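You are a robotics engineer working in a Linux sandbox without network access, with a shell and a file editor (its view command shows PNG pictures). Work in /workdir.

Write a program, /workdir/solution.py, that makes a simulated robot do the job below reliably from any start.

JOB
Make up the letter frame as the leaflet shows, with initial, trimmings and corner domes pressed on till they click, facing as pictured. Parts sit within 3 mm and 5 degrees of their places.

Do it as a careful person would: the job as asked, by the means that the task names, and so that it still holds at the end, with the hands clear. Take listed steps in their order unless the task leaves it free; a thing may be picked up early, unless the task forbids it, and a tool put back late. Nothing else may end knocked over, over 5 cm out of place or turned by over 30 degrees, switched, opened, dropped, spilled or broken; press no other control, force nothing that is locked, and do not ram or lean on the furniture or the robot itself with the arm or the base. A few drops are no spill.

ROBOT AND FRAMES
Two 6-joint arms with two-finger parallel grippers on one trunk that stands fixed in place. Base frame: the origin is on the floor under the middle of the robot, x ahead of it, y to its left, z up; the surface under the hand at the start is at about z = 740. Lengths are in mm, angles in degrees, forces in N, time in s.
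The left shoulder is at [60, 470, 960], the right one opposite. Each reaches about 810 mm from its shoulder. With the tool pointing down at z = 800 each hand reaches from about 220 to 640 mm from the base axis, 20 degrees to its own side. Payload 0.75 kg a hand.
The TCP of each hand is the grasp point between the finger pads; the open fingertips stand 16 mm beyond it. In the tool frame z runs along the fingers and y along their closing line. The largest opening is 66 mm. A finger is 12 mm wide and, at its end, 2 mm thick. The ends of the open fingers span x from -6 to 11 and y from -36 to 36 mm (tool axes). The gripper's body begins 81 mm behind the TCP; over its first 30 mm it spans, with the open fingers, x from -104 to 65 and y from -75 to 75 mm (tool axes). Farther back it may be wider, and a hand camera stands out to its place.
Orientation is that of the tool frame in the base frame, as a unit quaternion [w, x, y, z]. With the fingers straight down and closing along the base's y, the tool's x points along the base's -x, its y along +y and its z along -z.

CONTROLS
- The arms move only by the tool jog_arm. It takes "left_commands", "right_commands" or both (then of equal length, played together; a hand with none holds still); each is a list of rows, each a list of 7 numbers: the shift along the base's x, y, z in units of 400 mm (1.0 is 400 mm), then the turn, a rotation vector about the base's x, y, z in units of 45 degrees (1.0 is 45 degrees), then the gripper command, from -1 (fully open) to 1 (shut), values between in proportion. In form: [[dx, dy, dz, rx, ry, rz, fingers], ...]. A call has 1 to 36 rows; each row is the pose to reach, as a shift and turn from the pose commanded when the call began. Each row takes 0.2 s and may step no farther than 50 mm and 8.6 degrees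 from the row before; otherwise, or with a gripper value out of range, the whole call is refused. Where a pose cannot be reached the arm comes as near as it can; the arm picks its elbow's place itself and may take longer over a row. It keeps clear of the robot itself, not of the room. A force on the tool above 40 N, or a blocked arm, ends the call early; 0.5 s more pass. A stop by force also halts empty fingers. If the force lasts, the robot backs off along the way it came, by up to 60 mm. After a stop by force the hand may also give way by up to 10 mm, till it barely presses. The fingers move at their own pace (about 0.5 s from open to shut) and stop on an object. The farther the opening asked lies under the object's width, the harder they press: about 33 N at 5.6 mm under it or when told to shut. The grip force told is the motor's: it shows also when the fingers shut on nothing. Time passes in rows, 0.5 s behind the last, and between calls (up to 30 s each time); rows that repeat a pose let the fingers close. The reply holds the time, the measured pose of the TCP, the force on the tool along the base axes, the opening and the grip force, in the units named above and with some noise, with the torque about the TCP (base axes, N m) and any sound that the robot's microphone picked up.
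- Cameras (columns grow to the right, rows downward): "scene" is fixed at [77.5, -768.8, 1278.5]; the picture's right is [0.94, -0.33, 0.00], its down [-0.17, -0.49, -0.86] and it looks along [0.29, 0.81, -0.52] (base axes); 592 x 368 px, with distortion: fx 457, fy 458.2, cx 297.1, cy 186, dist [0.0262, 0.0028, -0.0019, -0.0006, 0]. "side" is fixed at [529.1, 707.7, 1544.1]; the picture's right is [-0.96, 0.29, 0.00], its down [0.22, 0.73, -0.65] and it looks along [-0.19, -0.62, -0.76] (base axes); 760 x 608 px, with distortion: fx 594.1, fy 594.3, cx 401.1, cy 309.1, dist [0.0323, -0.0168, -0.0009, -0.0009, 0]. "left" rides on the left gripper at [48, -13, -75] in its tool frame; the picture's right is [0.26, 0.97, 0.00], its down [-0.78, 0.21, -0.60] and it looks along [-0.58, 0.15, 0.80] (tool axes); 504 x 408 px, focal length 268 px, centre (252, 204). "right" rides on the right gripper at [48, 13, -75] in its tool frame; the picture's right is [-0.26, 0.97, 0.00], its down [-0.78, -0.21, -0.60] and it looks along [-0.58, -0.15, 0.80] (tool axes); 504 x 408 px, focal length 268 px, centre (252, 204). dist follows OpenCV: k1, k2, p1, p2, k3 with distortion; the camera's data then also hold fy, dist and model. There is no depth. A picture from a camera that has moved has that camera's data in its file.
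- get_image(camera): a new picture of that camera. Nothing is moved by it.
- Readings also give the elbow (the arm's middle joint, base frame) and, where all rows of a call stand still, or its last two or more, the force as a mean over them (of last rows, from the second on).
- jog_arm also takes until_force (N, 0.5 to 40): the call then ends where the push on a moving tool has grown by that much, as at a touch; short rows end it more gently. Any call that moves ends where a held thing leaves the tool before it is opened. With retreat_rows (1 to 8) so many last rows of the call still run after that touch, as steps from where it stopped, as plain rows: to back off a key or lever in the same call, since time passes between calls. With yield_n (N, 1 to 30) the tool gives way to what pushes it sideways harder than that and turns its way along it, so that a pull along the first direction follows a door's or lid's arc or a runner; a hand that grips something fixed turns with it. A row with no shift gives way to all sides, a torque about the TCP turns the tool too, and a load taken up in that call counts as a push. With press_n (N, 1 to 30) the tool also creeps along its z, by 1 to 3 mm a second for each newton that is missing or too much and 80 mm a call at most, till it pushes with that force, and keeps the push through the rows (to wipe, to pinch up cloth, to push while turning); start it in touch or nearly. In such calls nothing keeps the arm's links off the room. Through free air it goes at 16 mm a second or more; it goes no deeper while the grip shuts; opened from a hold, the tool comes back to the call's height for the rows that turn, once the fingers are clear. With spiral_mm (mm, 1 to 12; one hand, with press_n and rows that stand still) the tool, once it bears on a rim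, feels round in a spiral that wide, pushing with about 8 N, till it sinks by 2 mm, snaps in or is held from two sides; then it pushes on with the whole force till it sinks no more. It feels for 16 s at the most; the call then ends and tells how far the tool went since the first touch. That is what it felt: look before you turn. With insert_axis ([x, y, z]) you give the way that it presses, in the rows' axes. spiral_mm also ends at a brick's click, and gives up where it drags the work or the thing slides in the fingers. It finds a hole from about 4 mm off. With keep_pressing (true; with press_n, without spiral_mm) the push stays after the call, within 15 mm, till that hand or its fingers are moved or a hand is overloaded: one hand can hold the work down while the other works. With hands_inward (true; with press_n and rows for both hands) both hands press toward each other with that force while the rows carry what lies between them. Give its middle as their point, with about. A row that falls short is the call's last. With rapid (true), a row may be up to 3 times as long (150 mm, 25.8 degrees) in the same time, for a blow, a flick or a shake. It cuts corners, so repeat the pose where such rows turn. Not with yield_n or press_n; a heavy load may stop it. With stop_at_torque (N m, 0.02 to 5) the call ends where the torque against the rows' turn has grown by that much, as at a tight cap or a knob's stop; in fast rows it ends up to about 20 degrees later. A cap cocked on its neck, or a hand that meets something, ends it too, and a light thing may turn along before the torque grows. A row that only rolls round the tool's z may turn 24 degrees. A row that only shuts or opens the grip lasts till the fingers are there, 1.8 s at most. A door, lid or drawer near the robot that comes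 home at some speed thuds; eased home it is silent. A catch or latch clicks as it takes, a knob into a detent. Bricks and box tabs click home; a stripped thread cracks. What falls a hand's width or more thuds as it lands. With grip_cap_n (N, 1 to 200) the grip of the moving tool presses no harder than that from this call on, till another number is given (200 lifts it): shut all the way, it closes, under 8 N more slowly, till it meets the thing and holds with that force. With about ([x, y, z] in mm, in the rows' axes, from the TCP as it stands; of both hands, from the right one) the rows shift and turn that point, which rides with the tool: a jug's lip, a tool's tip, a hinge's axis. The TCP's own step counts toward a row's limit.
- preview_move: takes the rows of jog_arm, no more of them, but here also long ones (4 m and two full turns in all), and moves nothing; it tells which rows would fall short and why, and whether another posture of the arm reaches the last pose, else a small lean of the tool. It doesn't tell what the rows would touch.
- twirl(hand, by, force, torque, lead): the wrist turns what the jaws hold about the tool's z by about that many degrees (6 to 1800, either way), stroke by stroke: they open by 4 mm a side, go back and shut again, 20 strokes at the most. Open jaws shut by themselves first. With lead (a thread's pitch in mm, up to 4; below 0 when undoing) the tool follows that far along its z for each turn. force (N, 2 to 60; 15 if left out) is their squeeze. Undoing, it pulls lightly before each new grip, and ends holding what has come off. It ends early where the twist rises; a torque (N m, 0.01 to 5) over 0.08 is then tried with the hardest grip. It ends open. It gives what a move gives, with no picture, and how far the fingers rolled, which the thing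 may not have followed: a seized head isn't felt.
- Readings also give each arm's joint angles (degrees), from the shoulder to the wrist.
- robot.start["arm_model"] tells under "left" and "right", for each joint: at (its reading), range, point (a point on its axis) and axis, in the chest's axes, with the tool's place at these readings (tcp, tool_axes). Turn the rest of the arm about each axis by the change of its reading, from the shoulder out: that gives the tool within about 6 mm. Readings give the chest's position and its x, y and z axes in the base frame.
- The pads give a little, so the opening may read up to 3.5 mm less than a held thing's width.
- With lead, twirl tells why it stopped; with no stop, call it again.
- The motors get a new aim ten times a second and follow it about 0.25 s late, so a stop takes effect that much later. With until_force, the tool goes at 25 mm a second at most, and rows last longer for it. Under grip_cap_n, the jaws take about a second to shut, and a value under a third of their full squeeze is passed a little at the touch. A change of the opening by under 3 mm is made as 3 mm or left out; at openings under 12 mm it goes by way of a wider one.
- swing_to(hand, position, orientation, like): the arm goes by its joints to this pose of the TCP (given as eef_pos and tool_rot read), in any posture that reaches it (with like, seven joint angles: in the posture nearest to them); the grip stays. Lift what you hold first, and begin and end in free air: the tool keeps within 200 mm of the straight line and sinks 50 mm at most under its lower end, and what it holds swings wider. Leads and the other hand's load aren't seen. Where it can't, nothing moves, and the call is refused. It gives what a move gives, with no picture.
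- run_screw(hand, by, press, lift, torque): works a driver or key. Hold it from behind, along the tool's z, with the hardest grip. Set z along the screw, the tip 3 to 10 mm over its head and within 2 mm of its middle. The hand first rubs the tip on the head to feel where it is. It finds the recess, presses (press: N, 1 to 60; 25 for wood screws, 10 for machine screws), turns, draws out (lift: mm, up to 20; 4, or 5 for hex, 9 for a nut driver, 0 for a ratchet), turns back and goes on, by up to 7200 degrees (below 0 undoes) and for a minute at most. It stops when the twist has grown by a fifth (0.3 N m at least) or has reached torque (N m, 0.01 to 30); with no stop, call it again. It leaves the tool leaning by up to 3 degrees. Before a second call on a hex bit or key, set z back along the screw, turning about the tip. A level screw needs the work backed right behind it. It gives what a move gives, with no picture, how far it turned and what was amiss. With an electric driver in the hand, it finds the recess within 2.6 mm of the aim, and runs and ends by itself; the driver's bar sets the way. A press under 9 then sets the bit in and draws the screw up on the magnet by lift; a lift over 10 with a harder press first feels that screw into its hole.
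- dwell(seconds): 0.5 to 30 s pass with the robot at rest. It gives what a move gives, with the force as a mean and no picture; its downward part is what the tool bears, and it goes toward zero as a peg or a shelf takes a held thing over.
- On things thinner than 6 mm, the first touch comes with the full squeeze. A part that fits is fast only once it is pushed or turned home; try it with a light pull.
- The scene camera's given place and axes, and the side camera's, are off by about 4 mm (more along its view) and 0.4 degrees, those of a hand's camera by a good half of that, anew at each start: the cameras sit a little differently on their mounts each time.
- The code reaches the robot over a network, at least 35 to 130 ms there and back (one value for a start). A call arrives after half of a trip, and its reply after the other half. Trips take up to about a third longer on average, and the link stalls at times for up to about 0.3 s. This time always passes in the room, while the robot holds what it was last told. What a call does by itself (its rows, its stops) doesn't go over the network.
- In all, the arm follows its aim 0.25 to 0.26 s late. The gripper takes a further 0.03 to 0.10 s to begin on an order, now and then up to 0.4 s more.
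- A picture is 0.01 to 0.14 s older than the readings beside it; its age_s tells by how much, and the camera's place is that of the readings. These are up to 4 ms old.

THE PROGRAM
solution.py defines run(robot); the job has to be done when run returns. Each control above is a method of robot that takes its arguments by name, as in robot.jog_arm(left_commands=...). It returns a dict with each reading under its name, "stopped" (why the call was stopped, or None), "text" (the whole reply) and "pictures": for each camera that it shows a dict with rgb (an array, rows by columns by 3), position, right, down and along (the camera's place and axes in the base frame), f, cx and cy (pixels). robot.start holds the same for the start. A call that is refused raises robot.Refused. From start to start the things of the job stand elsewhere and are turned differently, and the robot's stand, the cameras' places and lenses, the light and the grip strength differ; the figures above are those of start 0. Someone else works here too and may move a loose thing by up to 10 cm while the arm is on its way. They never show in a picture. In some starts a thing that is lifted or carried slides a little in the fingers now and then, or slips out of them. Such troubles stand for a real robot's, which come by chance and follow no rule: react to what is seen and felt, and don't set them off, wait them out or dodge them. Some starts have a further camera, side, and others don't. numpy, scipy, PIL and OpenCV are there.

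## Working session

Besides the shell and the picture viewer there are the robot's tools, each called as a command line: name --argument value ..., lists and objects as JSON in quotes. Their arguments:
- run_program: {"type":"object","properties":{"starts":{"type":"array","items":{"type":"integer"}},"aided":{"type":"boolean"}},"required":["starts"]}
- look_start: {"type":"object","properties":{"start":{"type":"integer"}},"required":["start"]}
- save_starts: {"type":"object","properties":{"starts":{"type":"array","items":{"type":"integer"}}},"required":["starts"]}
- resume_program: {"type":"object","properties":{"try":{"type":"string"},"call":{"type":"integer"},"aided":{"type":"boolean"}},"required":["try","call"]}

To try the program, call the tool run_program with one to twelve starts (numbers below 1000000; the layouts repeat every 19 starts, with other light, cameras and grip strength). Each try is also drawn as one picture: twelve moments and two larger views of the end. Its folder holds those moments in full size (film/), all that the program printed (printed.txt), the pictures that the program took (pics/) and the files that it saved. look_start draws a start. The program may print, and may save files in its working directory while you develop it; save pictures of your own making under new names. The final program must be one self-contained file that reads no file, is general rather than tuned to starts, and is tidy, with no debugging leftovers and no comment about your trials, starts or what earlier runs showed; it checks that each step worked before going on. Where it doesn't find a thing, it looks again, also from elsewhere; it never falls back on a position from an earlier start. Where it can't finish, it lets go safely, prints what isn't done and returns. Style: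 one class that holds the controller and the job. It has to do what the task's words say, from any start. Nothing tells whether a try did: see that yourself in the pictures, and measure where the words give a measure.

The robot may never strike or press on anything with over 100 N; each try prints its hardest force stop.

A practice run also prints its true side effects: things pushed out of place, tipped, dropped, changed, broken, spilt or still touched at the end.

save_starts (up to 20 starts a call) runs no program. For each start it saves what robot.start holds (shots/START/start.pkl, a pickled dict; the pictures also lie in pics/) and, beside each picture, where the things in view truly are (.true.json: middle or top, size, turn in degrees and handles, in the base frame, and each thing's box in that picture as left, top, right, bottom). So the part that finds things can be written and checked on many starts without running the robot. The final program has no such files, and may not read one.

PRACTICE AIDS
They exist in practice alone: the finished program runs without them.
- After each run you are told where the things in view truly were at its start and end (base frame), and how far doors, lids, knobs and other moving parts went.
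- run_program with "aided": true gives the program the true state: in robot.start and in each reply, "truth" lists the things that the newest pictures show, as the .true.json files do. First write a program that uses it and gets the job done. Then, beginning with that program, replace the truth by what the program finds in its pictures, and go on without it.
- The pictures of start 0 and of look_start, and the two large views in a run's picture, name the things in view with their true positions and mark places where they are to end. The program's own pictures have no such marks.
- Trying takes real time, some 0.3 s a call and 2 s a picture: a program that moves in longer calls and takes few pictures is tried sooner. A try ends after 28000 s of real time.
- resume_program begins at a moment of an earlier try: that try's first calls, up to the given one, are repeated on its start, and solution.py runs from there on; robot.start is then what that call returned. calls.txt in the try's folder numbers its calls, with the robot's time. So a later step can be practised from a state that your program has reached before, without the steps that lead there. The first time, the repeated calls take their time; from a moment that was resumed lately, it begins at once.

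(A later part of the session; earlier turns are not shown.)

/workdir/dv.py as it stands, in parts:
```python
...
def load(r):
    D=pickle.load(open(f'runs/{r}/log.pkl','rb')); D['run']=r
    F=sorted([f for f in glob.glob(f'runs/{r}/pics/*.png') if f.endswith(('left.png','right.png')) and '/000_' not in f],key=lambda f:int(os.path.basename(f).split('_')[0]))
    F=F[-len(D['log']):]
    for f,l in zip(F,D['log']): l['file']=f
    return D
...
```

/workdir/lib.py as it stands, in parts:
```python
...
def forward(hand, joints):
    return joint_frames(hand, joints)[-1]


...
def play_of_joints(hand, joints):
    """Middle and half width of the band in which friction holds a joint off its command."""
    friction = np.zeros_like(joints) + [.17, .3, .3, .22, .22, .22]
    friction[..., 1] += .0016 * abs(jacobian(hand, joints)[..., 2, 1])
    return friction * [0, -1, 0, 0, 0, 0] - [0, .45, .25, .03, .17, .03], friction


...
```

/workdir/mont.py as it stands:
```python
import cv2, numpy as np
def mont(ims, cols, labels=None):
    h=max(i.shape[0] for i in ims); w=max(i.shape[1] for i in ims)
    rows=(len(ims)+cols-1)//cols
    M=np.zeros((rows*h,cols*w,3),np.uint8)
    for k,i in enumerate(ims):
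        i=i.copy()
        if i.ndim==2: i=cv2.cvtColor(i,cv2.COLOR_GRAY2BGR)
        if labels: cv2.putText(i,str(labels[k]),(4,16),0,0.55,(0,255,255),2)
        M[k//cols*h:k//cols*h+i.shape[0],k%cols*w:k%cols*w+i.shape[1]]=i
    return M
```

run_program --starts '[392,393,394,395,396,397,398,402,403,404,405,410]'

```text
start 392: the program ran to its end; ended at 2476 s after 1533 calls; force stops 0; side effects: none; picture: runs/051_start392/film.png
truly, at the start (base frame, mm): long moulding middle [450.0, 324.0, 746.0], turned 180.0 degrees; short moulding middle [473.0, 138.0, 746.0], turned 3.0 degrees; long moulding middle [330.0, 274.0, 746.0], turned -6.0 degrees; short moulding middle [356.0, 367.0, 746.0], turned 176.0 degrees; mount card middle [267.0, 70.0, 752.0], turned 16.0 degrees; dotted initial middle [294.0, -78.0, 746.0], turned 25.0 degrees; corner dome middle [298.0, -231.0, 751.0], turned -92.0 degrees; corner dome middle [291.0, -405.0, 751.0], turned -92.0 degrees; corner dome middle [356.0, -291.0, 751.0], turned -92.0 degrees; corner dome middle [414.0, -352.0, 751.0], turned -92.0 degrees; large rose middle [416.0, -294.0, 755.0], turned -92.0 degrees; large rose middle [294.0, -347.0, 755.0], turned -22.0 degrees; small rose middle [358.0, -234.0, 753.0], turned -62.0 degrees; small rose middle [471.0, -412.0, 753.0], turned 48.0 degrees; medium rose middle [351.0, -407.0, 754.0], turned -82.0 degrees; leaf sprig middle [486.0, -245.0, 753.0], turned -42.0 degrees
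truly, at the end (base frame, mm): long moulding middle [359.0, -30.0, 754.0], turned 90.0 degrees; short moulding middle [438.0, 74.0, 754.0], turned 0.0 degrees; long moulding middle [517.0, -29.0, 754.0], turned 90.0 degrees; short moulding middle [438.0, -134.0, 754.0], turned -180.0 degrees; mount card middle [456.0, -29.0, 750.0], turned -90.0 degrees; dotted initial middle [456.0, -30.0, 758.0], turned -90.0 degrees; corner dome middle [517.0, 75.0, 767.0], turned -180.0 degrees; corner dome middle [359.0, -133.0, 767.0], turned 176.0 degrees; corner dome middle [517.0, -133.0, 767.0], turned 175.0 degrees; corner dome middle [359.0, 75.0, 767.0], turned -151.0 degrees; large rose middle [481.0, -96.0, 759.0], turned -90.0 degrees; large rose middle [395.0, 38.0, 759.0], turned -90.0 degrees; small rose middle [446.0, -79.0, 757.0], turned -90.0 degrees; small rose middle [434.0, 23.0, 757.0], turned -90.0 degrees; medium rose middle [419.0, -103.0, 758.0], turned -90.0 degrees; leaf sprig middle [388.0, -98.0, 757.0], turned -90.0 degrees
Not all parts were seen; looking again.
The frame is made up.
calls 1533 pictures 249 cpu 108

start 393: the program ran to its end; ended at 2323 s after 1483 calls; force stops 0; side effects: none; picture: runs/051_start393/film.png
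truly, at the start (base frame, mm): long moulding middle [347.0, 152.0, 746.0], turned -5.0 degrees; short moulding middle [392.0, 212.0, 746.0], turned 5.0 degrees; long moulding middle [398.0, 261.0, 746.0], turned -1.0 degrees; short moulding middle [333.0, 323.0, 746.0], turned -173.0 degrees; mount card middle [291.0, -28.0, 752.0], turned -8.0 degrees; dotted initial middle [297.0, -131.0, 746.0], turned 93.0 degrees; corner dome middle [302.0, -240.0, 751.0], turned -84.0 degrees; corner dome middle [319.0, -413.0, 751.0], turned -84.0 degrees; corner dome middle [368.0, -292.0, 751.0], turned -84.0 degrees; corner dome middle [433.0, -344.0, 751.0], turned -84.0 degrees; large rose middle [427.0, -286.0, 755.0], turned -84.0 degrees; large rose middle [313.0, -356.0, 755.0], turned -14.0 degrees; small rose middle [362.0, -234.0, 753.0], turned -54.0 degrees; small rose middle [498.0, -396.0, 753.0], turned 56.0 degrees; medium rose middle [379.0, -407.0, 754.0], turned -74.0 degrees; leaf sprig middle [489.0, -228.0, 753.0], turned -34.0 degrees
truly, at the end (base frame, mm): long moulding middle [517.0, -29.0, 754.0], turned -90.0 degrees; short moulding middle [438.0, 75.0, 754.0], turned 0.0 degrees; long moulding middle [359.0, -29.0, 754.0], turned -90.0 degrees; short moulding middle [439.0, -133.0, 754.0], turned -180.0 degrees; mount card middle [457.0, -29.0, 750.0], turned -90.0 degrees; dotted initial middle [456.0, -30.0, 758.0], turned -90.0 degrees; corner dome middle [517.0, 75.0, 767.0], turned -145.0 degrees; corner dome middle [360.0, -134.0, 767.0], turned 173.0 degrees; corner dome middle [518.0, -133.0, 767.0], turned -167.0 degrees; corner dome middle [359.0, 74.0, 767.0], turned -143.0 degrees; large rose middle [481.0, -96.0, 759.0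], turned -89.0 degrees; large rose middle [395.0, 37.0, 759.0], turned -89.0 degrees; small rose middle [446.0, -80.0, 757.0], turned -90.0 degrees; small rose middle [434.0, 22.0, 757.0], turned -90.0 degrees; medium rose middle [419.0, -104.0, 758.0], turned -90.0 degrees; leaf sprig middle [389.0, -98.0, 757.0], turned -89.0 degrees
The frame is made up.
calls 1483 pictures 240 cpu 95

start 394: the program ran to its end; ended at 2854 s after 1854 calls; force stops 0; side effects: none; picture: runs/051_start394/film.png
truly, at the start (base frame, mm): long moulding middle [550.0, 198.0, 746.0], turned -174.0 degrees; short moulding middle [473.0, 252.0, 746.0], turned 4.0 degrees; long moulding middle [430.0, 303.0, 746.0], turned 1.0 degrees; short moulding middle [510.0, 343.0, 746.0], turned 0.0 degrees; mount card middle [361.0, 96.0, 752.0], turned 25.0 degrees; dotted initial middle [383.0, -43.0, 746.0], turned -8.0 degrees; corner dome middle [412.0, -187.0, 751.0], turned -90.0 degrees; corner dome middle [411.0, -361.0, 751.0], turned -90.0 degrees; corner dome middle [472.0, -246.0, 751.0], turned -90.0 degrees; corner dome middle [532.0, -304.0, 751.0], turned -90.0 degrees; large rose middle [532.0, -246.0, 755.0], turned -90.0 degrees; large rose middle [412.0, -303.0, 755.0], turned -20.0 degrees; small rose middle [472.0, -188.0, 753.0], turned -60.0 degrees; small rose middle [591.0, -363.0, 753.0], turned 50.0 degrees; medium rose middle [471.0, -362.0, 754.0], turned -80.0 degrees; leaf sprig middle [600.0, -195.0, 753.0], turned -40.0 degrees
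truly, at the end (base frame, mm): long moulding middle [617.0, 20.0, 754.0], turned 90.0 degrees; short moulding middle [537.0, 124.0, 754.0], turned 0.0 degrees; long moulding middle [458.0, 20.0, 754.0], turned 90.0 degrees; short moulding middle [538.0, -84.0, 754.0], turned 180.0 degrees; mount card middle [556.0, 20.0, 750.0], turned -90.0 degrees; dotted initial middle [555.0, 19.0, 758.0], turned -90.0 degrees; corner dome middle [616.0, 124.0, 767.0], turned -176.0 degrees; corner dome middle [458.0, -84.0, 767.0], turned 179.0 degrees; corner dome middle [616.0, -84.0, 767.0], turned 172.0 degrees; corner dome middle [458.0, 124.0, 767.0], turned -131.0 degrees; large rose middle [580.0, -47.0, 759.0], turned -90.0 degrees; large rose middle [494.0, 87.0, 759.0], turned -89.0 degrees; small rose middle [545.0, -30.0, 757.0], turned -90.0 degrees; small rose middle [533.0, 72.0, 757.0], turned -90.0 degrees; medium rose middle [518.0, -54.0, 758.0], turned -90.0 degrees; leaf sprig middle [488.0, -49.0, 757.0], turned -89.0 degrees
The frame is made up.
calls 1854 pictures 289 cpu 109

start 395: the program ran to its end; ended at 2852 s after 1852 calls; force stops 0; side effects: none; picture: runs/051_start395/film.png
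truly, at the start (base frame, mm): long moulding middle [533.0, 186.0, 746.0], turned 12.0 degrees; short moulding middle [468.0, 260.0, 746.0], turned -5.0 degrees; long moulding middle [400.0, 317.0, 746.0], turned 5.0 degrees; short moulding middle [630.0, 382.0, 746.0], turned -173.0 degrees; mount card middle [351.0, 90.0, 752.0], turned -21.0 degrees; dotted initial middle [340.0, -17.0, 746.0], turned -99.0 degrees; corner dome middle [419.0, -202.0, 751.0], turned -87.0 degrees; corner dome middle [428.0, -376.0, 751.0], turned -87.0 degrees; corner dome middle [482.0, -257.0, 751.0], turned -87.0 degrees; corner dome middle [545.0, -312.0, 751.0], turned -87.0 degrees; large rose middle [542.0, -254.0, 755.0], turned -87.0 degrees; large rose middle [425.0, -318.0, 755.0], turned -17.0 degrees; small rose middle [479.0, -199.0, 753.0], turned -57.0 degrees; small rose middle [608.0, -367.0, 753.0], turned 53.0 degrees; medium rose middle [488.0, -373.0, 754.0], turned -77.0 degrees; leaf sprig middle [606.0, -199.0, 753.0], turned -37.0 degrees
truly, at the end (base frame, mm): long moulding middle [617.0, 20.0, 754.0], turned -90.0 degrees; short moulding middle [538.0, 124.0, 754.0], turned 0.0 degrees; long moulding middle [459.0, 20.0, 754.0], turned 90.0 degrees; short moulding middle [539.0, -84.0, 754.0], turned 0.0 degrees; mount card middle [557.0, 20.0, 750.0], turned -89.0 degrees; dotted initial middle [556.0, 19.0, 758.0], turned -89.0 degrees; corner dome middle [617.0, 124.0, 767.0], turned -170.0 degrees; corner dome middle [459.0, -84.0, 767.0], turned -173.0 degrees; corner dome middle [617.0, -84.0, 767.0], turned -177.0 degrees; corner dome middle [459.0, 124.0, 767.0], turned 33.0 degrees; large rose middle [581.0, -47.0, 759.0], turned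 -90.0 degrees; large rose middle [495.0, 87.0, 759.0], turned -90.0 degrees; small rose middle [546.0, -30.0, 757.0], turned -90.0 degrees; small rose middle [534.0, 72.0, 757.0], turned -89.0 degrees; medium rose middle [519.0, -54.0, 758.0], turned -93.0 degrees; leaf sprig middle [488.0, -49.0, 757.0], turned -90.0 degrees
The frame is made up.
calls 1852 pictures 293 cpu 114

start 396: the program ran to its end; ended at 2767 s after 1688 calls; force stops 0; side effects: none; picture: runs/051_start396/film.png
truly, at the start (base frame, mm): long moulding middle [514.0, 143.0, 746.0], turned 15.0 degrees; short moulding middle [462.0, 237.0, 746.0], turned -180.0 degrees; long moulding middle [473.0, 355.0, 746.0], turned 1.0 degrees; short moulding middle [453.0, 306.0, 746.0], turned -4.0 degrees; mount card middle [365.0, -3.0, 752.0], turned 3.0 degrees; dotted initial middle [344.0, -112.0, 746.0], turned 1.0 degrees; corner dome middle [402.0, -293.0, 751.0], turned -80.0 degrees; corner dome middle [431.0, -465.0, 751.0], turned -80.0 degrees; corner dome middle [471.0, -341.0, 751.0], turned -80.0 degrees; corner dome middle [539.0, -388.0, 751.0], turned -80.0 degrees; large rose middle [530.0, -331.0, 755.0], turned -80.0 degrees; large rose middle [421.0, -408.0, 755.0], turned -10.0 degrees; small rose middle [461.0, -283.0, 753.0], turned -50.0 degrees; small rose middle [608.0, -435.0, 753.0], turned 60.0 degrees; medium rose middle [490.0, -455.0, 754.0], turned -70.0 degrees; leaf sprig middle [588.0, -268.0, 753.0], turned -30.0 degrees
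truly, at the end (base frame, mm): long moulding middle [617.0, -30.0, 754.0], turned -90.0 degrees; short moulding middle [539.0, 74.0, 754.0], turned 0.0 degrees; long moulding middle [459.0, -30.0, 754.0], turned 90.0 degrees; short moulding middle [538.0, -133.0, 754.0], turned 180.0 degrees; mount card middle [557.0, -29.0, 750.0], turned -90.0 degrees; dotted initial middle [556.0, -30.0, 758.0], turned -90.0 degrees; corner dome middle [617.0, 74.0, 767.0], turned -114.0 degrees; corner dome middle [459.0, -134.0, 767.0], turned -172.0 degrees; corner dome middle [617.0, -134.0, 767.0], turned -166.0 degrees; corner dome middle [459.0, 74.0, 767.0], turned -144.0 degrees; large rose middle [581.0, -97.0, 759.0], turned -90.0 degrees; large rose middle [495.0, 37.0, 759.0], turned -90.0 degrees; small rose middle [546.0, -80.0, 757.0], turned -90.0 degrees; small rose middle [534.0, 22.0, 757.0], turned -90.0 degrees; medium rose middle [519.0, -104.0, 758.0], turned -91.0 degrees; leaf sprig middle [488.0, -98.0, 757.0], turned -90.0 degrees
The frame is made up.
calls 1688 pictures 283 cpu 159

start 397: the program ran to its end; ended at 2735 s after 1809 calls; force stops 0; side effects: none; picture: runs/051_start397/film.png
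truly, at the start (base frame, mm): long moulding middle [440.0, 282.0, 746.0], turned -170.0 degrees; short moulding middle [522.0, 357.0, 746.0], turned -2.0 degrees; long moulding middle [483.0, 443.0, 746.0], turned -2.0 degrees; short moulding middle [494.0, 505.0, 746.0], turned -175.0 degrees; mount card middle [317.0, 139.0, 752.0], turned -22.0 degrees; dotted initial middle [323.0, 29.0, 746.0], turned 100.0 degrees; corner dome middle [301.0, -98.0, 751.0], turned -87.0 degrees; corner dome middle [311.0, -272.0, 751.0], turned -87.0 degrees; corner dome middle [364.0, -153.0, 751.0], turned -87.0 degrees; corner dome middle [428.0, -207.0, 751.0], turned -87.0 degrees; large rose middle [424.0, -149.0, 755.0], turned -87.0 degrees; large rose middle [308.0, -214.0, 755.0], turned -17.0 degrees; small rose middle [361.0, -95.0, 753.0], turned -57.0 degrees; small rose middle [491.0, -261.0, 753.0], turned 53.0 degrees; medium rose middle [371.0, -268.0, 754.0], turned -77.0 degrees; leaf sprig middle [488.0, -93.0, 753.0], turned -37.0 degrees
truly, at the end (base frame, mm): long moulding middle [568.0, 121.0, 754.0], turned -90.0 degrees; short moulding middle [489.0, 224.0, 754.0], turned 0.0 degrees; long moulding middle [409.0, 121.0, 754.0], turned 90.0 degrees; short moulding middle [489.0, 16.0, 754.0], turned 0.0 degrees; mount card middle [507.0, 120.0, 750.0], turned -91.0 degrees; dotted initial middle [507.0, 120.0, 758.0], turned -90.0 degrees; corner dome middle [568.0, 225.0, 767.0], turned -113.0 degrees; corner dome middle [410.0, 16.0, 767.0], turned 37.0 degrees; corner dome middle [410.0, 224.0, 767.0], turned -148.0 degrees; corner dome middle [568.0, 17.0, 767.0], turned 175.0 degrees; large rose middle [532.0, 54.0, 759.0], turned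 -89.0 degrees; large rose middle [446.0, 187.0, 759.0], turned -90.0 degrees; small rose middle [497.0, 71.0, 757.0], turned -90.0 degrees; small rose middle [485.0, 172.0, 757.0], turned -90.0 degrees; medium rose middle [470.0, 46.0, 758.0], turned -90.0 degrees; leaf sprig middle [438.0, 52.0, 757.0], turned -91.0 degrees
The frame is made up.
calls 1809 pictures 292 cpu 126

start 398: the program ran to its end; ended at 3486 s after 2241 calls; force stops 0; side effects: none; picture: runs/051_start398/film.png
truly, at the start (base frame, mm): long moulding middle [490.0, 225.0, 746.0], turned 3.0 degrees; short moulding middle [458.0, 312.0, 746.0], turned -4.0 degrees; long moulding middle [472.0, 488.0, 746.0], turned 179.0 degrees; short moulding middle [534.0, 363.0, 746.0], turned 0.0 degrees; mount card middle [428.0, 122.0, 752.0], turned 6.0 degrees; dotted initial middle [431.0, 5.0, 746.0], turned 153.0 degrees; corner dome middle [412.0, -173.0, 751.0], turned -87.0 degrees; corner dome middle [422.0, -347.0, 751.0], turned -87.0 degrees; corner dome middle [475.0, -228.0, 751.0], turned -87.0 degrees; corner dome middle [539.0, -282.0, 751.0], turned -87.0 degrees; large rose middle [535.0, -224.0, 755.0], turned -87.0 degrees; large rose middle [419.0, -289.0, 755.0], turned -17.0 degrees; small rose middle [472.0, -170.0, 753.0], turned -57.0 degrees; small rose middle [602.0, -337.0, 753.0], turned 53.0 degrees; medium rose middle [482.0, -344.0, 754.0], turned -77.0 degrees; leaf sprig middle [600.0, -169.0, 753.0], turned -37.0 degrees
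truly, at the end (base frame, mm): long moulding middle [667.0, 71.0, 754.0], turned -90.0 degrees; short moulding middle [588.0, 174.0, 754.0], turned -180.0 degrees; long moulding middle [509.0, 70.0, 754.0], turned -90.0 degrees; short moulding middle [588.0, -33.0, 754.0], turned -180.0 degrees; mount card middle [606.0, 71.0, 750.0], turned -91.0 degrees; dotted initial middle [606.0, 70.0, 758.0], turned -90.0 degrees; corner dome middle [667.0, 175.0, 767.0], turned 179.0 degrees; corner dome middle [509.0, -33.0, 767.0], turned 31.0 degrees; corner dome middle [509.0, 175.0, 767.0], turned -138.0 degrees; corner dome middle [667.0, -33.0, 767.0], turned -31.0 degrees; large rose middle [631.0, 4.0, 759.0], turned -89.0 degrees; large rose middle [545.0, 138.0, 759.0], turned -90.0 degrees; small rose middle [596.0, 21.0, 757.0], turned -90.0 degrees; small rose middle [584.0, 123.0, 757.0], turned -90.0 degrees; medium rose middle [569.0, -3.0, 758.0], turned -90.0 degrees; leaf sprig middle [538.0, 2.0, 757.0], turned -90.0 degrees
The frame is made up.
calls 2241 pictures 354 cpu 162

start 402: the program ran to its end; ended at 2460 s after 1573 calls; force stops 0; side effects: none; picture: runs/051_start402/film.png
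truly, at the start (base frame, mm): long moulding middle [349.0, 239.0, 746.0], turned 171.0 degrees; short moulding middle [436.0, 297.0, 746.0], turned 1.0 degrees; long moulding middle [376.0, 361.0, 746.0], turned 1.0 degrees; short moulding middle [317.0, 425.0, 746.0], turned -5.0 degrees; mount card middle [253.0, 106.0, 752.0], turned -28.0 degrees; dotted initial middle [241.0, -18.0, 746.0], turned 146.0 degrees; corner dome middle [287.0, -124.0, 751.0], turned -89.0 degrees; corner dome middle [291.0, -298.0, 751.0], turned -89.0 degrees; corner dome middle [348.0, -181.0, 751.0], turned -89.0 degrees; corner dome middle [409.0, -238.0, 751.0], turned -89.0 degrees; large rose middle [408.0, -180.0, 755.0], turned -89.0 degrees; large rose middle [289.0, -240.0, 755.0], turned -19.0 degrees; small rose middle [347.0, -123.0, 753.0], turned -59.0 degrees; small rose middle [470.0, -294.0, 753.0], turned 51.0 degrees; medium rose middle [351.0, -297.0, 754.0], turned -79.0 degrees; leaf sprig middle [474.0, -126.0, 753.0], turned -39.0 degrees
truly, at the end (base frame, mm): long moulding middle [517.0, 70.0, 754.0], turned -90.0 degrees; short moulding middle [438.0, 174.0, 754.0], turned 0.0 degrees; long moulding middle [358.0, 70.0, 754.0], turned -90.0 degrees; short moulding middle [438.0, -34.0, 754.0], turned -180.0 degrees; mount card middle [455.0, 70.0, 750.0], turned -91.0 degrees; dotted initial middle [455.0, 69.0, 758.0], turned -90.0 degrees; corner dome middle [516.0, 174.0, 767.0], turned -86.0 degrees; corner dome middle [358.0, -34.0, 767.0], turned 179.0 degrees; corner dome middle [516.0, -34.0, 767.0], turned 180.0 degrees; corner dome middle [358.0, 174.0, 767.0], turned 1.0 degrees; large rose middle [480.0, 3.0, 759.0], turned -90.0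 degrees; large rose middle [394.0, 137.0, 759.0], turned -90.0 degrees; small rose middle [445.0, 20.0, 757.0], turned -90.0 degrees; small rose middle [433.0, 122.0, 757.0], turned -90.0 degrees; medium rose middle [418.0, -4.0, 758.0], turned -90.0 degrees; leaf sprig middle [387.0, 1.0, 757.0], turned -90.0 degrees
The frame is made up.
calls 1573 pictures 262 cpu 104

start 403: the program ran to its end; ended at 2777 s after 1770 calls; force stops 0; side effects: none; picture: runs/051_start403/film.png
truly, at the start (base frame, mm): long moulding middle [472.0, 252.0, 746.0], turned 6.0 degrees; short moulding middle [514.0, 314.0, 746.0], turned -1.0 degrees; long moulding middle [406.0, 362.0, 746.0], turned 5.0 degrees; short moulding middle [660.0, 416.0, 746.0], turned 163.0 degrees; mount card middle [358.0, 123.0, 752.0], turned -25.0 degrees; dotted initial middle [356.0, -26.0, 746.0], turned -117.0 degrees; corner dome middle [358.0, -184.0, 751.0], turned -76.0 degrees; corner dome middle [402.0, -352.0, 751.0], turned -76.0 degrees; corner dome middle [431.0, -225.0, 751.0], turned -76.0 degrees; corner dome middle [504.0, -266.0, 751.0], turned -76.0 degrees; large rose middle [489.0, -210.0, 755.0], turned -76.0 degrees; large rose middle [387.0, -296.0, 755.0], turned -6.0 degrees; small rose middle [417.0, -169.0, 753.0], turned -46.0 degrees; small rose middle [576.0, -307.0, 753.0], turned 64.0 degrees; medium rose middle [460.0, -337.0, 754.0], turned -66.0 degrees; leaf sprig middle [541.0, -143.0, 753.0], turned -26.0 degrees
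truly, at the end (base frame, mm): long moulding middle [617.0, 71.0, 754.0], turned -90.0 degrees; short moulding middle [538.0, 174.0, 754.0], turned 0.0 degrees; long moulding middle [459.0, 70.0, 754.0], turned 90.0 degrees; short moulding middle [538.0, -33.0, 754.0], turned 0.0 degrees; mount card middle [556.0, 70.0, 750.0], turned -90.0 degrees; dotted initial middle [556.0, 70.0, 758.0], turned -90.0 degrees; corner dome middle [459.0, 175.0, 767.0], turned 116.0 degrees; corner dome middle [459.0, -33.0, 767.0], turned 17.0 degrees; corner dome middle [617.0, 175.0, 767.0], turned 148.0 degrees; corner dome middle [617.0, -33.0, 767.0], turned -167.0 degrees; large rose middle [581.0, 4.0, 759.0], turned -90.0 degrees; large rose middle [495.0, 138.0, 759.0], turned -90.0 degrees; small rose middle [546.0, 21.0, 757.0], turned -90.0 degrees; small rose middle [534.0, 123.0, 757.0], turned -90.0 degrees; medium rose middle [519.0, -3.0, 758.0], turned -89.0 degrees; leaf sprig middle [488.0, 2.0, 757.0], turned -90.0 degrees
The frame is made up.
calls 1770 pictures 284 cpu 107

start 404: the program ran to its end; ended at 3082 s after 1934 calls; force stops 0; side effects: none; picture: runs/051_start404/film.png
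truly, at the start (base frame, mm): long moulding middle [564.0, 99.0, 746.0], turned 0.0 degrees; short moulding middle [456.0, 152.0, 746.0], turned -4.0 degrees; long moulding middle [492.0, 214.0, 746.0], turned -4.0 degrees; short moulding middle [670.0, 285.0, 746.0], turned 165.0 degrees; mount card middle [360.0, 10.0, 752.0], turned -17.0 degrees; dotted initial middle [334.0, -106.0, 746.0], turned 108.0 degrees; corner dome middle [397.0, -356.0, 751.0], turned -71.0 degrees; corner dome middle [453.0, -520.0, 751.0], turned -71.0 degrees; corner dome middle [473.0, -391.0, 751.0], turned -71.0 degrees; corner dome middle [548.0, -426.0, 751.0], turned -71.0 degrees; large rose middle [529.0, -372.0, 755.0], turned -71.0 degrees; large rose middle [435.0, -465.0, 755.0], turned -1.0 degrees; small rose middle [454.0, -336.0, 753.0], turned -41.0 degrees; small rose middle [624.0, -462.0, 753.0], turned 69.0 degrees; medium rose middle [510.0, -501.0, 754.0], turned -61.0 degrees; leaf sprig middle [576.0, -301.0, 753.0], turned -21.0 degrees
truly, at the end (base frame, mm): long moulding middle [617.0, -81.0, 754.0], turned 90.0 degrees; short moulding middle [538.0, 23.0, 754.0], turned 0.0 degrees; long moulding middle [458.0, -81.0, 754.0], turned -90.0 degrees; short moulding middle [537.0, -184.0, 754.0], turned 0.0 degrees; mount card middle [556.0, -80.0, 750.0], turned -90.0 degrees; dotted initial middle [555.0, -81.0, 758.0], turned -90.0 degrees; corner dome middle [617.0, 24.0, 767.0], turned -52.0 degrees; corner dome middle [459.0, -184.0, 767.0], turned -152.0 degrees; corner dome middle [459.0, 24.0, 767.0], turned -132.0 degrees; corner dome middle [617.0, -184.0, 767.0], turned 73.0 degrees; large rose middle [581.0, -147.0, 759.0], turned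 -89.0 degrees; large rose middle [495.0, -13.0, 759.0], turned -89.0 degrees; small rose middle [546.0, -130.0, 757.0], turned -90.0 degrees; small rose middle [534.0, -28.0, 757.0], turned -92.0 degrees; medium rose middle [519.0, -154.0, 758.0], turned -90.0 degrees; leaf sprig middle [487.0, -149.0, 757.0], turned -90.0 degrees
The frame is made up.
calls 1934 pictures 310 cpu 153

start 405: the program ran to its end; ended at 3148 s after 1891 calls; force stops 0; side effects: none; picture: runs/051_start405/film.png
truly, at the start (base frame, mm): long moulding middle [378.0, 239.0, 746.0], turned -8.0 degrees; short moulding middle [325.0, 302.0, 746.0], turned 0.0 degrees; long moulding middle [370.0, 368.0, 746.0], turned 0.0 degrees; short moulding middle [370.0, 451.0, 746.0], turned -171.0 degrees; mount card middle [240.0, 144.0, 752.0], turned 9.0 degrees; dotted initial middle [247.0, -26.0, 746.0], turned 167.0 degrees; corner dome middle [354.0, -166.0, 751.0], turned -87.0 degrees; corner dome middle [365.0, -340.0, 751.0], turned -87.0 degrees; corner dome middle [418.0, -221.0, 751.0], turned -87.0 degrees; corner dome middle [481.0, -275.0, 751.0], turned -87.0 degrees; large rose middle [478.0, -217.0, 755.0], turned -87.0 degrees; large rose middle [361.0, -282.0, 755.0], turned -17.0 degrees; small rose middle [414.0, -163.0, 753.0], turned -57.0 degrees; small rose middle [545.0, -329.0, 753.0], turned 53.0 degrees; medium rose middle [425.0, -336.0, 754.0], turned -77.0 degrees; leaf sprig middle [542.0, -161.0, 753.0], turned -37.0 degrees
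truly, at the end (base frame, mm): long moulding middle [517.0, 70.0, 754.0], turned 90.0 degrees; short moulding middle [438.0, 173.0, 754.0], turned 0.0 degrees; long moulding middle [358.0, 70.0, 754.0], turned -90.0 degrees; short moulding middle [438.0, -34.0, 754.0], turned 0.0 degrees; mount card middle [456.0, 69.0, 750.0], turned -90.0 degrees; dotted initial middle [455.0, 69.0, 758.0], turned -90.0 degrees; corner dome middle [516.0, 173.0, 767.0], turned -102.0 degrees; corner dome middle [358.0, -35.0, 767.0], turned -175.0 degrees; corner dome middle [516.0, -35.0, 767.0], turned 176.0 degrees; corner dome middle [358.0, 173.0, 767.0], turned -120.0 degrees; large rose middle [480.0, 2.0, 759.0], turned -90.0 degrees; large rose middle [394.0, 136.0, 759.0], turned -91.0 degrees; small rose middle [445.0, 19.0, 757.0], turned -90.0 degrees; small rose middle [433.0, 121.0, 757.0], turned -90.0 degrees; medium rose middle [418.0, -5.0, 758.0], turned -90.0 degrees; leaf sprig middle [388.0, 1.0, 757.0], turned -90.0 degrees
Not all parts were seen; looking again.
Not all parts were seen; looking again.
The frame is made up.
calls 1891 pictures 338 cpu 177

start 410: the program ran to its end; ended at 3308 s after 2028 calls; force stops 0; side effects: none; picture: runs/051_start410/film.png
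truly, at the start (base frame, mm): long moulding middle [591.0, 177.0, 746.0], turned -6.0 degrees; short moulding middle [477.0, 236.0, 746.0], turned -1.0 degrees; long moulding middle [551.0, 315.0, 746.0], turned -5.0 degrees; short moulding middle [576.0, 395.0, 746.0], turned -5.0 degrees; mount card middle [430.0, 58.0, 752.0], turned 6.0 degrees; dotted initial middle [420.0, -83.0, 746.0], turned -45.0 degrees; corner dome middle [479.0, -221.0, 751.0], turned -87.0 degrees; corner dome middle [487.0, -395.0, 751.0], turned -87.0 degrees; corner dome middle [542.0, -276.0, 751.0], turned -87.0 degrees; corner dome middle [604.0, -332.0, 751.0], turned -87.0 degrees; large rose middle [602.0, -274.0, 755.0], turned -87.0 degrees; large rose middle [484.0, -337.0, 755.0], turned -17.0 degrees; small rose middle [539.0, -218.0, 753.0], turned -57.0 degrees; small rose middle [667.0, -387.0, 753.0], turned 53.0 degrees; medium rose middle [547.0, -392.0, 754.0], turned -77.0 degrees; leaf sprig middle [667.0, -219.0, 753.0], turned -37.0 degrees
truly, at the end (base frame, mm): long moulding middle [667.0, 21.0, 754.0], turned -90.0 degrees; short moulding middle [588.0, 124.0, 754.0], turned 0.0 degrees; long moulding middle [509.0, 20.0, 754.0], turned -90.0 degrees; short moulding middle [588.0, -83.0, 754.0], turned -180.0 degrees; mount card middle [606.0, 20.0, 750.0], turned -90.0 degrees; dotted initial middle [606.0, 20.0, 758.0], turned -90.0 degrees; corner dome middle [667.0, 124.0, 767.0], turned -89.0 degrees; corner dome middle [509.0, -84.0, 767.0], turned -1.0 degrees; corner dome middle [667.0, -84.0, 767.0], turned -148.0 degrees; corner dome middle [509.0, 124.0, 767.0], turned -120.0 degrees; large rose middle [631.0, -47.0, 759.0], turned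 -90.0 degrees; large rose middle [545.0, 87.0, 759.0], turned -89.0 degrees; small rose middle [596.0, -30.0, 757.0], turned -91.0 degrees; small rose middle [584.0, 72.0, 757.0], turned -90.0 degrees; medium rose middle [569.0, -54.0, 758.0], turned -90.0 degrees; leaf sprig middle [669.0, -226.0, 753.0], turned -82.0 degrees
No grip found for the leaf sprig; looking again.
No grip found for the leaf sprig; looking again.
No grip found for the leaf sprig; looking again.
No grip found for the leaf sprig; looking again.
No grip found for the leaf sprig; looking again.
No grip found for the leaf sprig; looking again.
No grip found for the leaf sprig; looking again.
No grip found for the leaf sprig; looking again.
No grip found for the leaf sprig; looking again.
FAILED leaf sprig the leaf sprig would not go on
Not done: leaf sprig
calls 2028 pictures 316 cpu 240
```

```bash
cd /workdir; awk '/===== leaf/{f=1} /===== long/{f=0} f' runs/051_start410/trace.txt | grep -v '   push' | cut -c1-170 | head -70; grep -E '^[0-9]+ (left|right|board)' runs/051_start410/trace.txt | cut -c1-200
```

```text
1113 ===== leaf sprig [59.0 -50.0] cpu 78
1118 inspect leaf sprig 0.55 0.74 [659.2 -216.3 744.0] -37.39 [1.2 1.7]
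1118 plan right 32.70 tilt 40.00 rest ([388.9 -27.0 740.0] -15.43)
1121 above right 0.78 [0.3 0.2] -0.10
1126 rise 0.10
1142 between 0.72 [0.3 -0.0] 0.47
1147 shut 0.00 0.73 [4.0 1.3 0.6] 2.22
1154 inspect leaf sprig 0.57 0.80 [667.5 -219.6 744.0] -82.09 [8.3 -3.3]
1161 askew 0.75 [667.3 -219.9 743.6] 0.99 -0.49
1161 upright 0.75
1161 inspect leaf sprig 0.52 0.30 [663.0 -232.5 744.0] -0.06 [-4.5 -12.9]
1161 inspect leaf sprig 0.52 0.82 [667.9 -218.8 744.0] -82.23 [0.3 0.9]
1161 truth ()
1161 plan left 333.71 tilt 10.00 rest ([389.1 3.0 740.0] -105.43)
1165 inspect leaf sprig 0.55 0.78 [667.4 -219.8 744.0] -82.17 [-0.4 -1.0]
1172 askew 0.75 [667.4 -220.0 743.7] 0.76 -0.41
1172 upright 0.75
1172 inspect leaf sprig 0.52 0.77 [667.9 -220.3 744.0] -82.24 [0.5 -0.5]
1172 inspect leaf sprig 0.52 0.82 [667.8 -219.0 744.0] -82.24 [0.3 0.8]
1172 truth ()
1172 plan left 333.71 tilt 10.00 rest ([389.1 3.0 740.0] -105.43)
1176 inspect leaf sprig 0.54 0.78 [667.5 -219.7 744.0] -82.20 [-0.3 -0.8]
1183 askew 0.73 [667.4 -220.1 743.7] 0.85 -0.36
1183 upright 0.73
1183 inspect leaf sprig 0.52 0.76 [667.8 -220.2 744.0] -82.23 [0.3 -0.5]
1183 inspect leaf sprig 0.51 0.80 [667.8 -218.9 744.0] -82.19 [0.4 0.8]
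1183 truth ()
1183 plan left 333.71 tilt 10.00 rest ([389.1 3.0 740.0] -105.43)
1187 inspect leaf sprig 0.54 0.78 [667.3 -219.8 744.0] -82.21 [-0.5 -0.9]
1194 askew 0.77 [667.4 -220.0 743.3] 0.85 -0.78
1194 upright 0.77
1194 inspect leaf sprig 0.52 0.76 [667.6 -220.0 744.0] -82.09 [0.3 -0.3]
1194 inspect leaf sprig 0.52 0.81 [667.7 -219.0 744.0] -82.28 [0.4 0.8]
1194 truth ()
1194 plan left 333.71 tilt 10.00 rest ([389.1 3.0 740.0] -105.43)
1198 inspect leaf sprig 0.54 0.82 [667.6 -219.6 744.0] -82.16 [-0.1 -0.6]
1205 askew 0.77 [667.6 -219.9 743.5] 0.85 -0.62
1205 upright 0.77
1205 inspect leaf sprig 0.51 0.78 [668.0 -220.0 744.0] -82.24 [0.4 -0.4]
1205 inspect leaf sprig 0.51 0.81 [668.0 -219.0 744.0] -82.41 [0.4 0.6]
1205 truth ()
1205 plan left 333.71 tilt 10.00 rest ([389.1 3.0 740.0] -105.43)
1209 inspect leaf sprig 0.55 0.80 [667.1 -219.6 744.0] -82.21 [-0.5 -0.0]
1216 askew 0.73 [667.3 -219.9 743.9] 0.87 -0.19
1216 upright 0.73
1216 inspect leaf sprig 0.53 0.76 [667.9 -220.1 744.0] -82.05 [0.8 -0.4]
1216 inspect leaf sprig 0.52 0.81 [667.9 -218.6 744.0] -82.19 [0.9 1.0]
1216 truth ()
1216 plan left 333.71 tilt 10.00 rest ([389.1 3.0 740.0] -105.43)
1220 inspect leaf sprig 0.54 0.76 [667.4 -219.7 744.0] -82.08 [-0.6 -1.1]
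1227 askew 0.74 [667.3 -220.1 743.6] 1.02 -0.55
1227 upright 0.74
1227 inspect leaf sprig 0.52 0.76 [668.0 -220.3 744.0] -82.23 [0.6 -0.6]
1227 inspect leaf sprig 0.51 0.81 [667.7 -219.0 744.0] -82.30 [0.4 0.7]
1227 truth ()
1227 plan left 333.71 tilt 10.00 rest ([389.1 3.0 740.0] -105.43)
1231 inspect leaf sprig 0.54 0.76 [667.3 -219.7 744.0] -82.22 [-0.4 -0.7]
1238 askew 0.76 [667.3 -220.0 743.7] 0.95 -0.39
1238 upright 0.76
1238 inspect leaf sprig 0.52 0.77 [667.9 -220.1 744.0] -82.08 [0.6 -0.4]
1238 inspect leaf sprig 0.51 0.82 [667.8 -218.8 744.0] -82.23 [0.5 0.9]
1238 truth ()
1238 plan left 333.71 tilt 10.00 rest ([389.1 3.0 740.0] -105.43)
1242 inspect leaf sprig 0.55 0.79 [667.6 -219.7 744.0] -82.30 [-0.2 -0.9]
1249 askew 0.76 [667.5 -220.1 743.6] 0.98 -0.52
1249 upright 0.75
1249 inspect leaf sprig 0.52 0.76 [667.7 -220.2 744.0] -82.13 [0.1 -0.5]
1249 inspect leaf sprig 0.51 0.79 [667.9 -218.8 744.0] -82.18 [0.3 0.9]
1249 truth ()
1249 plan left 333.71 tilt 10.00 rest ([389.1 3.0 740.0] -105.43)
95 left 12 rms 0.28 [-1.7 -0.2 -0.0 3.6 -1.1 1.2 -0.0 -1.0 1.4 -0.6 1.6 -0.0] [1.3 -0.8 0.2 -0.4 0.0 -0.1]
95 right 12 rms 0.27 [0.8 -0.8 1.0 -1.8 -0.7 5.2 -0.0 -0.1 0.1 -0.1 -1.1 0.0] [1.7 0.6 0.7 -0.2 -0.1 0.0]
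95 board [589.2 16.5 747.9] -90.43
```

```bash
cd /workdir; cat > t143.py <<'E'
from dv import *
from collections import Counter
rows=[]
for d in sorted(glob.glob('runs/051*')):
    D=pickle.load(open(d+'/log.pkl','rb')); M=D['moves']; prev={}
    for n,names,h,tgt,aim,q,ft,t,held,tag in M:
        mid,w=play_of_joints(h,aim); off=(q-(aim-mid))/w
        if h in prev:
            pn,pa,pq,po=prev[h]; dz=(forward(h,q)-forward(h,pq))[2,3]; cz=(forward(h,aim)-forward(h,pa))[2,3]
            names=[x for x in names if x not in('play','bear_down')] or names
            rows.append((d[14:],n,names[0],names[1] if len(names)>1 else '',h,dz,cz,off,po,aim-pa,q-pq,aim,ft[2],held,tag))
        prev[h]=(n,aim,q,off)
pickle.dump(rows,open('rows.pkl','wb'))
print(len(rows)); O=np.array([r[7] for r in rows]); print(np.percentile(O,[.1,1,10,50,90,99,99.9],axis=0))
# joint moved further than, or against, its command
bad=[r for r in rows if abs(r[9]).max()<4 and (abs(r[10][1])>abs(r[9][1])+.45 or r[10][1]*np.sign(r[9][1])<-.35)]
print(len(bad),Counter((r[2],r[3]) for r in bad).most_common(8))
for r in bad[:45]: print(r[0],r[1],r[2],r[3],r[4],'dz %.1f cz %.1f'%(r[5],r[6]),'off',r[8][1:3],r[7][1:3],'dcmd',r[9][1:3],'dq',r[10][1:3],'aim',r[11][[1,2,4]].round(1),round(r[12]),r[13])
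E
python3 t143.py | cut -c1-190
```

```text
13740
[[-2.8  -3.23 -5.9  -6.55 -6.2  -5.73]
 [-1.95 -2.5  -3.74 -3.56 -4.28 -3.3 ]
 [-1.06 -1.5  -1.96 -1.53 -2.26 -1.63]
 [-0.01 -0.72 -0.05 -0.17 -0.55 -0.14]
 [ 0.99  0.99  2.04  1.11  1.34  1.45]
 [ 1.86  1.35  4.13  2.88  3.05  3.39]
 [ 2.99  1.51  5.83  5.69  4.77  6.23]]
53 [(('glide', 'lower_onto'), 23), (('set_on_pegs', 'advance'), 15), (('push', 'set_on_pegs'), 4), (('press', 'secure'), 2), (('set_lightly', 'feel_goal'), 2), (('nudge', 'settle'), 2), (('l
392 724 glide lower_onto right dz -31.7 cz -29.7 off [-1.27  1.87] [-0.86 -0.32] dcmd [ 3.74 -1.63] dq [ 4.28 -2.29] aim [57.6 49.2 59.8] 1 True
392 1287 set_on_pegs advance right dz 1.1 cz 46.7 off [-2.83 -1.34] [-0.65  0.08] dcmd [-2.72 -1.43] dq [ 0.37 -1.  ] aim [65.8 38.9 36.5] 1 True
392 1380 press secure right dz 4.4 cz 0.0 off [ 1.34 -0.27] [0.84 0.77] dcmd [0. 0.] dq [-0.61  0.31] aim [50.6 48.8 78.6] -2 False
392 1427 set_lightly feel_goal right dz 0.8 cz 10.1 off [-1.66  2.47] [-0.63 -0.86] dcmd [-0.75 -0.31] dq [ 0.59 -1.31] aim [62.7 36.7 69.7] 0 True
393 258 set_on_pegs advance right dz -3.3 cz 6.1 off [-2.12 -1.65] [-1.25 -2.83] dcmd [-0.48 -0.2 ] dq [ 0.6  -0.56] aim [60.4 47.  67.7] 8 True
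393 837 glide lower_onto right dz -6.3 cz -1.3 off [-1.24  1.27] [-0.59 -1.79] dcmd [ 0.98 -1.79] dq [ 1.85 -2.71] aim [65.  38.3 61.2] 1 True
393 849 glide lower_onto right dz -4.2 cz -3.5 off [-1.38  4.7 ] [-0.94  0.92] dcmd [ 1.04 -1.31] dq [ 1.63 -2.45] aim [66.3 35.5 62.6] 2 True
393 977 set_on_pegs advance left dz -12.4 cz -0.0 off [-1.67 -1.68] [-0.76 -1.98] dcmd [0. 0.] dq [ 1.2  -0.09] aim [61.7 46.7 56. ] 1 True
393 1243 push set_on_pegs right dz 0.0 cz -6.3 off [-1.82 -2.29] [-2.18 -2.17] dcmd [0.13 0.81] dq [-0.36  0.85] aim [69.9 35.  44.3] 16 True
394 312 set_fingers press left dz 0.5 cz 0.0 off [-1.4   5.79] [-0.9   1.25] dcmd [0. 0.] dq [ 0.68 -1.36] aim [55.9 46.9 49.7] 0 False
394 327 press secure left dz 0.4 cz 24.1 off [-2.13 -1.66] [-0.58 -2.86] dcmd [-1.56 -0.77] dq [ 0.54 -1.13] aim [60.3 46.5 47.1] 2 False
394 362 glide lower_onto right dz -4.1 cz -4.1 off [-1.06  2.89] [-0.61 -1.62] dcmd [ 0.85 -0.9 ] dq [ 1.47 -2.25] aim [60.6 47.5 40. ] 2 True
394 373 glide lower_onto right dz 2.2 cz -2.8 off [ 1.19 -1.19] [ 0.79 -0.07] dcmd [-0.63  2.18] dq [-1.19  2.51] aim [56.5 50.1 38.3] -2 True
394 626 glide lower_onto right dz -8.0 cz -4.8 off [-1.31  3.78] [-0.96  2.53] dcmd [ 0.79 -0.77] dq [ 1.26 -1.14] aim [57.3 53.1 40.8] 1 True
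394 1080 nudge settle right dz -0.0 cz 0.2 off [0.9 0.1] [0.55 3.51] dcmd [-0.26  0.4 ] dq [-0.71  1.43] aim [59.3 45.5 66.6] -3 False
394 1219 set_on_pegs advance left dz -0.3 cz 15.1 off [-1.43  0.67] [-0.7   1.82] dcmd [-0.61 -0.86] dq [ 0.38 -0.52] aim [66.  42.  53.5] 1 True
394 1261 glide lower_onto left dz -28.0 cz -31.0 off [-1.3   5.68] [-0.7 -1.2] dcmd [2.68 0.83] dq [ 3.42 -1.23] aim [55.1 51.3 68.2] 2 True
394 1439 set_on_pegs advance right dz -9.3 cz 7.0 off [-2.15 -0.41] [-1.29  1.94] dcmd [-0.49 -0.23] dq [0.63 0.47] aim [59.7 49.2 55.1] 2 True
394 1764 set_on_pegs advance right dz 0.1 cz 34.5 off [-2.26 -3.02] [-0.64 -2.26] dcmd [-1.88 -1.13] dq [ 0.44 -0.9 ] aim [65.9 39.9 33.4] 4 True
395 250 glide lower_onto left dz -34.1 cz -33.0 off [-1.3   4.76] [-0.78  0.63] dcmd [ 3.3  -0.79] dq [ 4.01 -2.03] aim [62.2 44.7 50.7] 2 True
395 644 set_on_pegs advance right dz -0.2 cz 23.9 off [-2.19  0.03] [-0.52 -2.38] dcmd [-1.55 -0.78] dq [ 0.71 -1.51] aim [60.9 47.2 45.8] 3 True
395 787 glide lower_onto left dz -4.8 cz -4.0 off [-1.33  5.13] [-0.82  1.17] dcmd [ 0.77 -0.75] dq [ 1.44 -1.94] aim [56.9 51.7 53.4] 2 True
395 1039 glide lower_onto right dz -41.4 cz -36.4 off [-1.6   2.91] [-1.19  2.63] dcmd [ 3.76 -0.35] dq [ 4.28 -0.44] aim [61.5 44.8 67.3] 2 False
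395 1279 glide lower_onto left dz -8.5 cz -2.5 off [-1.36  2.29] [-0.95  2.57] dcmd [ 0.75 -1.  ] dq [ 1.27 -0.92] aim [55.2 51.6 61.9] 1 True
395 1354 glide lower_onto left dz -42.8 cz -36.8 off [-1.21  0.4 ] [-0.81  0.88] dcmd [3.62 0.27] dq [4.13 0.42] aim [54.4 58.2 58.2] 1 False
395 1430 set_on_pegs advance right dz -6.9 cz 21.3 off [-1.98 -1.78] [-0.23 -0.43] dcmd [-1.52 -0.7 ] dq [ 0.76 -0.29] aim [57.8 51.4 53.7] -1 True
395 1442 set_on_pegs advance right dz -11.3 cz -0.1 off [-1.46 -1.15] [-0.44 -2.43] dcmd [0.01 0.  ] dq [ 1.33 -0.38] aim [58.6 52.1 53.3] 6 True
395 1664 set_on_pegs advance right dz 0.4 cz 36.3 off [-2.59 -2.2 ] [-0.63 -1.4 ] dcmd [-2.28 -1.16] dq [ 0.39 -0.92] aim [61.4 45.4 42.6] 3 True
396 241 set_on_pegs advance right dz -0.2 cz 0.0 off [-1.64  0.74] [-1.26 -2.34] dcmd [-0.  0.] dq [ 0.51 -0.93] aim [61.3 54.8 40.2] 15 True
396 245 set_on_pegs advance right dz -3.9 cz 0.0 off [-1.52 -0.3 ] [-0.98 -2.54] dcmd [-0.  0.] dq [ 0.73 -0.67] aim [61.4 54.8 40.2] 11 True
396 1162 glide lower_onto left dz -34.8 cz -31.2 off [-1.29  1.83] [-0.89  0.55] dcmd [2.82 0.53] dq [3.32 0.15] aim [56.8 48.9 64.3] 1 True
397 934 set_lightly feel_goal left dz 0.3 cz 9.2 off [-1.34  1.05] [-0.5  -0.49] dcmd [-0.71 -0.31] dq [ 0.35 -0.77] aim [56.9 50.7 63.6] 1 True
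397 1643 glide lower_onto right dz -4.3 cz -4.1 off [-1.01  3.06] [-0.67 -0.39] dcmd [ 0.94 -1.12] dq [ 1.44 -2.15] aim [64.6 39.2 40.4] 2 True
398 300 glide lower_onto left dz -35.1 cz -33.0 off [-1.07  1.23] [-0.4  -3.64] dcmd [ 3.35 -0.63] dq [ 4.27 -2.09] aim [64.3 40.7 52.3] 1 True
398 604 glide lower_onto right dz 2.7 cz -0.4 off [ 1.18 -1.92] [ 0.84 -0.38] dcmd [-0.37  1.42] dq [-0.85  1.88] aim [59.  49.6 29.7] -5 True
398 1280 nudge settle right dz 0.0 cz 0.5 off [ 1.26 -2.98] [0.72 2.35] dcmd [-0.29  0.41] dq [-1.  2.] aim [60.  46.2 64.5] -3 False
398 1392 let_go put_down right dz -6.0 cz 0.0 off [-1.39 -0.26] [-0.89 -0.4 ] dcmd [0. 0.] dq [ 0.59 -0.04] aim [48.7 92.3 40.9] 3 False
398 1516 push set_on_pegs left dz -3.2 cz -0.2 off [-0.99 -2.7 ] [-0.63 -4.61] dcmd [ 0.1  -0.11] dq [ 0.6  -0.68] aim [67.3 37.4 53.9] 3 True
398 1567 set_on_pegs advance left dz -0.7 cz 5.8 off [-1.08 -0.84] [-0.41 -2.26] dcmd [-0.42 -0.26] dq [ 0.41 -0.69] aim [57.9 50.1 67.3] 3 True
402 365 glide lower_onto right dz -4.9 cz -4.0 off [-1.34  5.  ] [-0.84  0.96] dcmd [ 0.77 -0.74] dq [ 1.45 -1.95] aim [56.5 55.5 37.6] 2 True
402 604 glide lower_onto right dz -30.0 cz -33.9 off [-1.43  4.74] [-1.02 -1.22] dcmd [2.49 1.7 ] dq [ 3.03 -0.09] aim [53.9 57.9 48. ] 2 True
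403 991 set_on_pegs advance left dz -0.2 cz 10.3 off [-1.8   1.74] [-0.78 -0.71] dcmd [-0.72 -0.36] dq [ 0.58 -1.1 ] aim [64.5 40.  67.2] 3 True
404 268 let_go put_down right dz -4.1 cz 0.0 off [-1.68 -0.05] [-1.16 -0.13] dcmd [0. 0.] dq [ 0.54 -0.02] aim [36.4 97.7 41.4] 2 False
404 314 glide lower_onto right dz -9.4 cz -4.9 off [-1.33  2.09] [-0.79 -0.22] dcmd [ 0.79 -0.79] dq [ 1.5  -1.48] aim [57.9 52.3 51.3] 1 True
404 1182 set_fingers grip left dz 4.1 cz 0.0 off [ 1.02 -1.57] [ 0.62 -0.64] dcmd [0. 0.] dq [-0.52  0.28] aim [55.4 54.  55.4] 0 False
```

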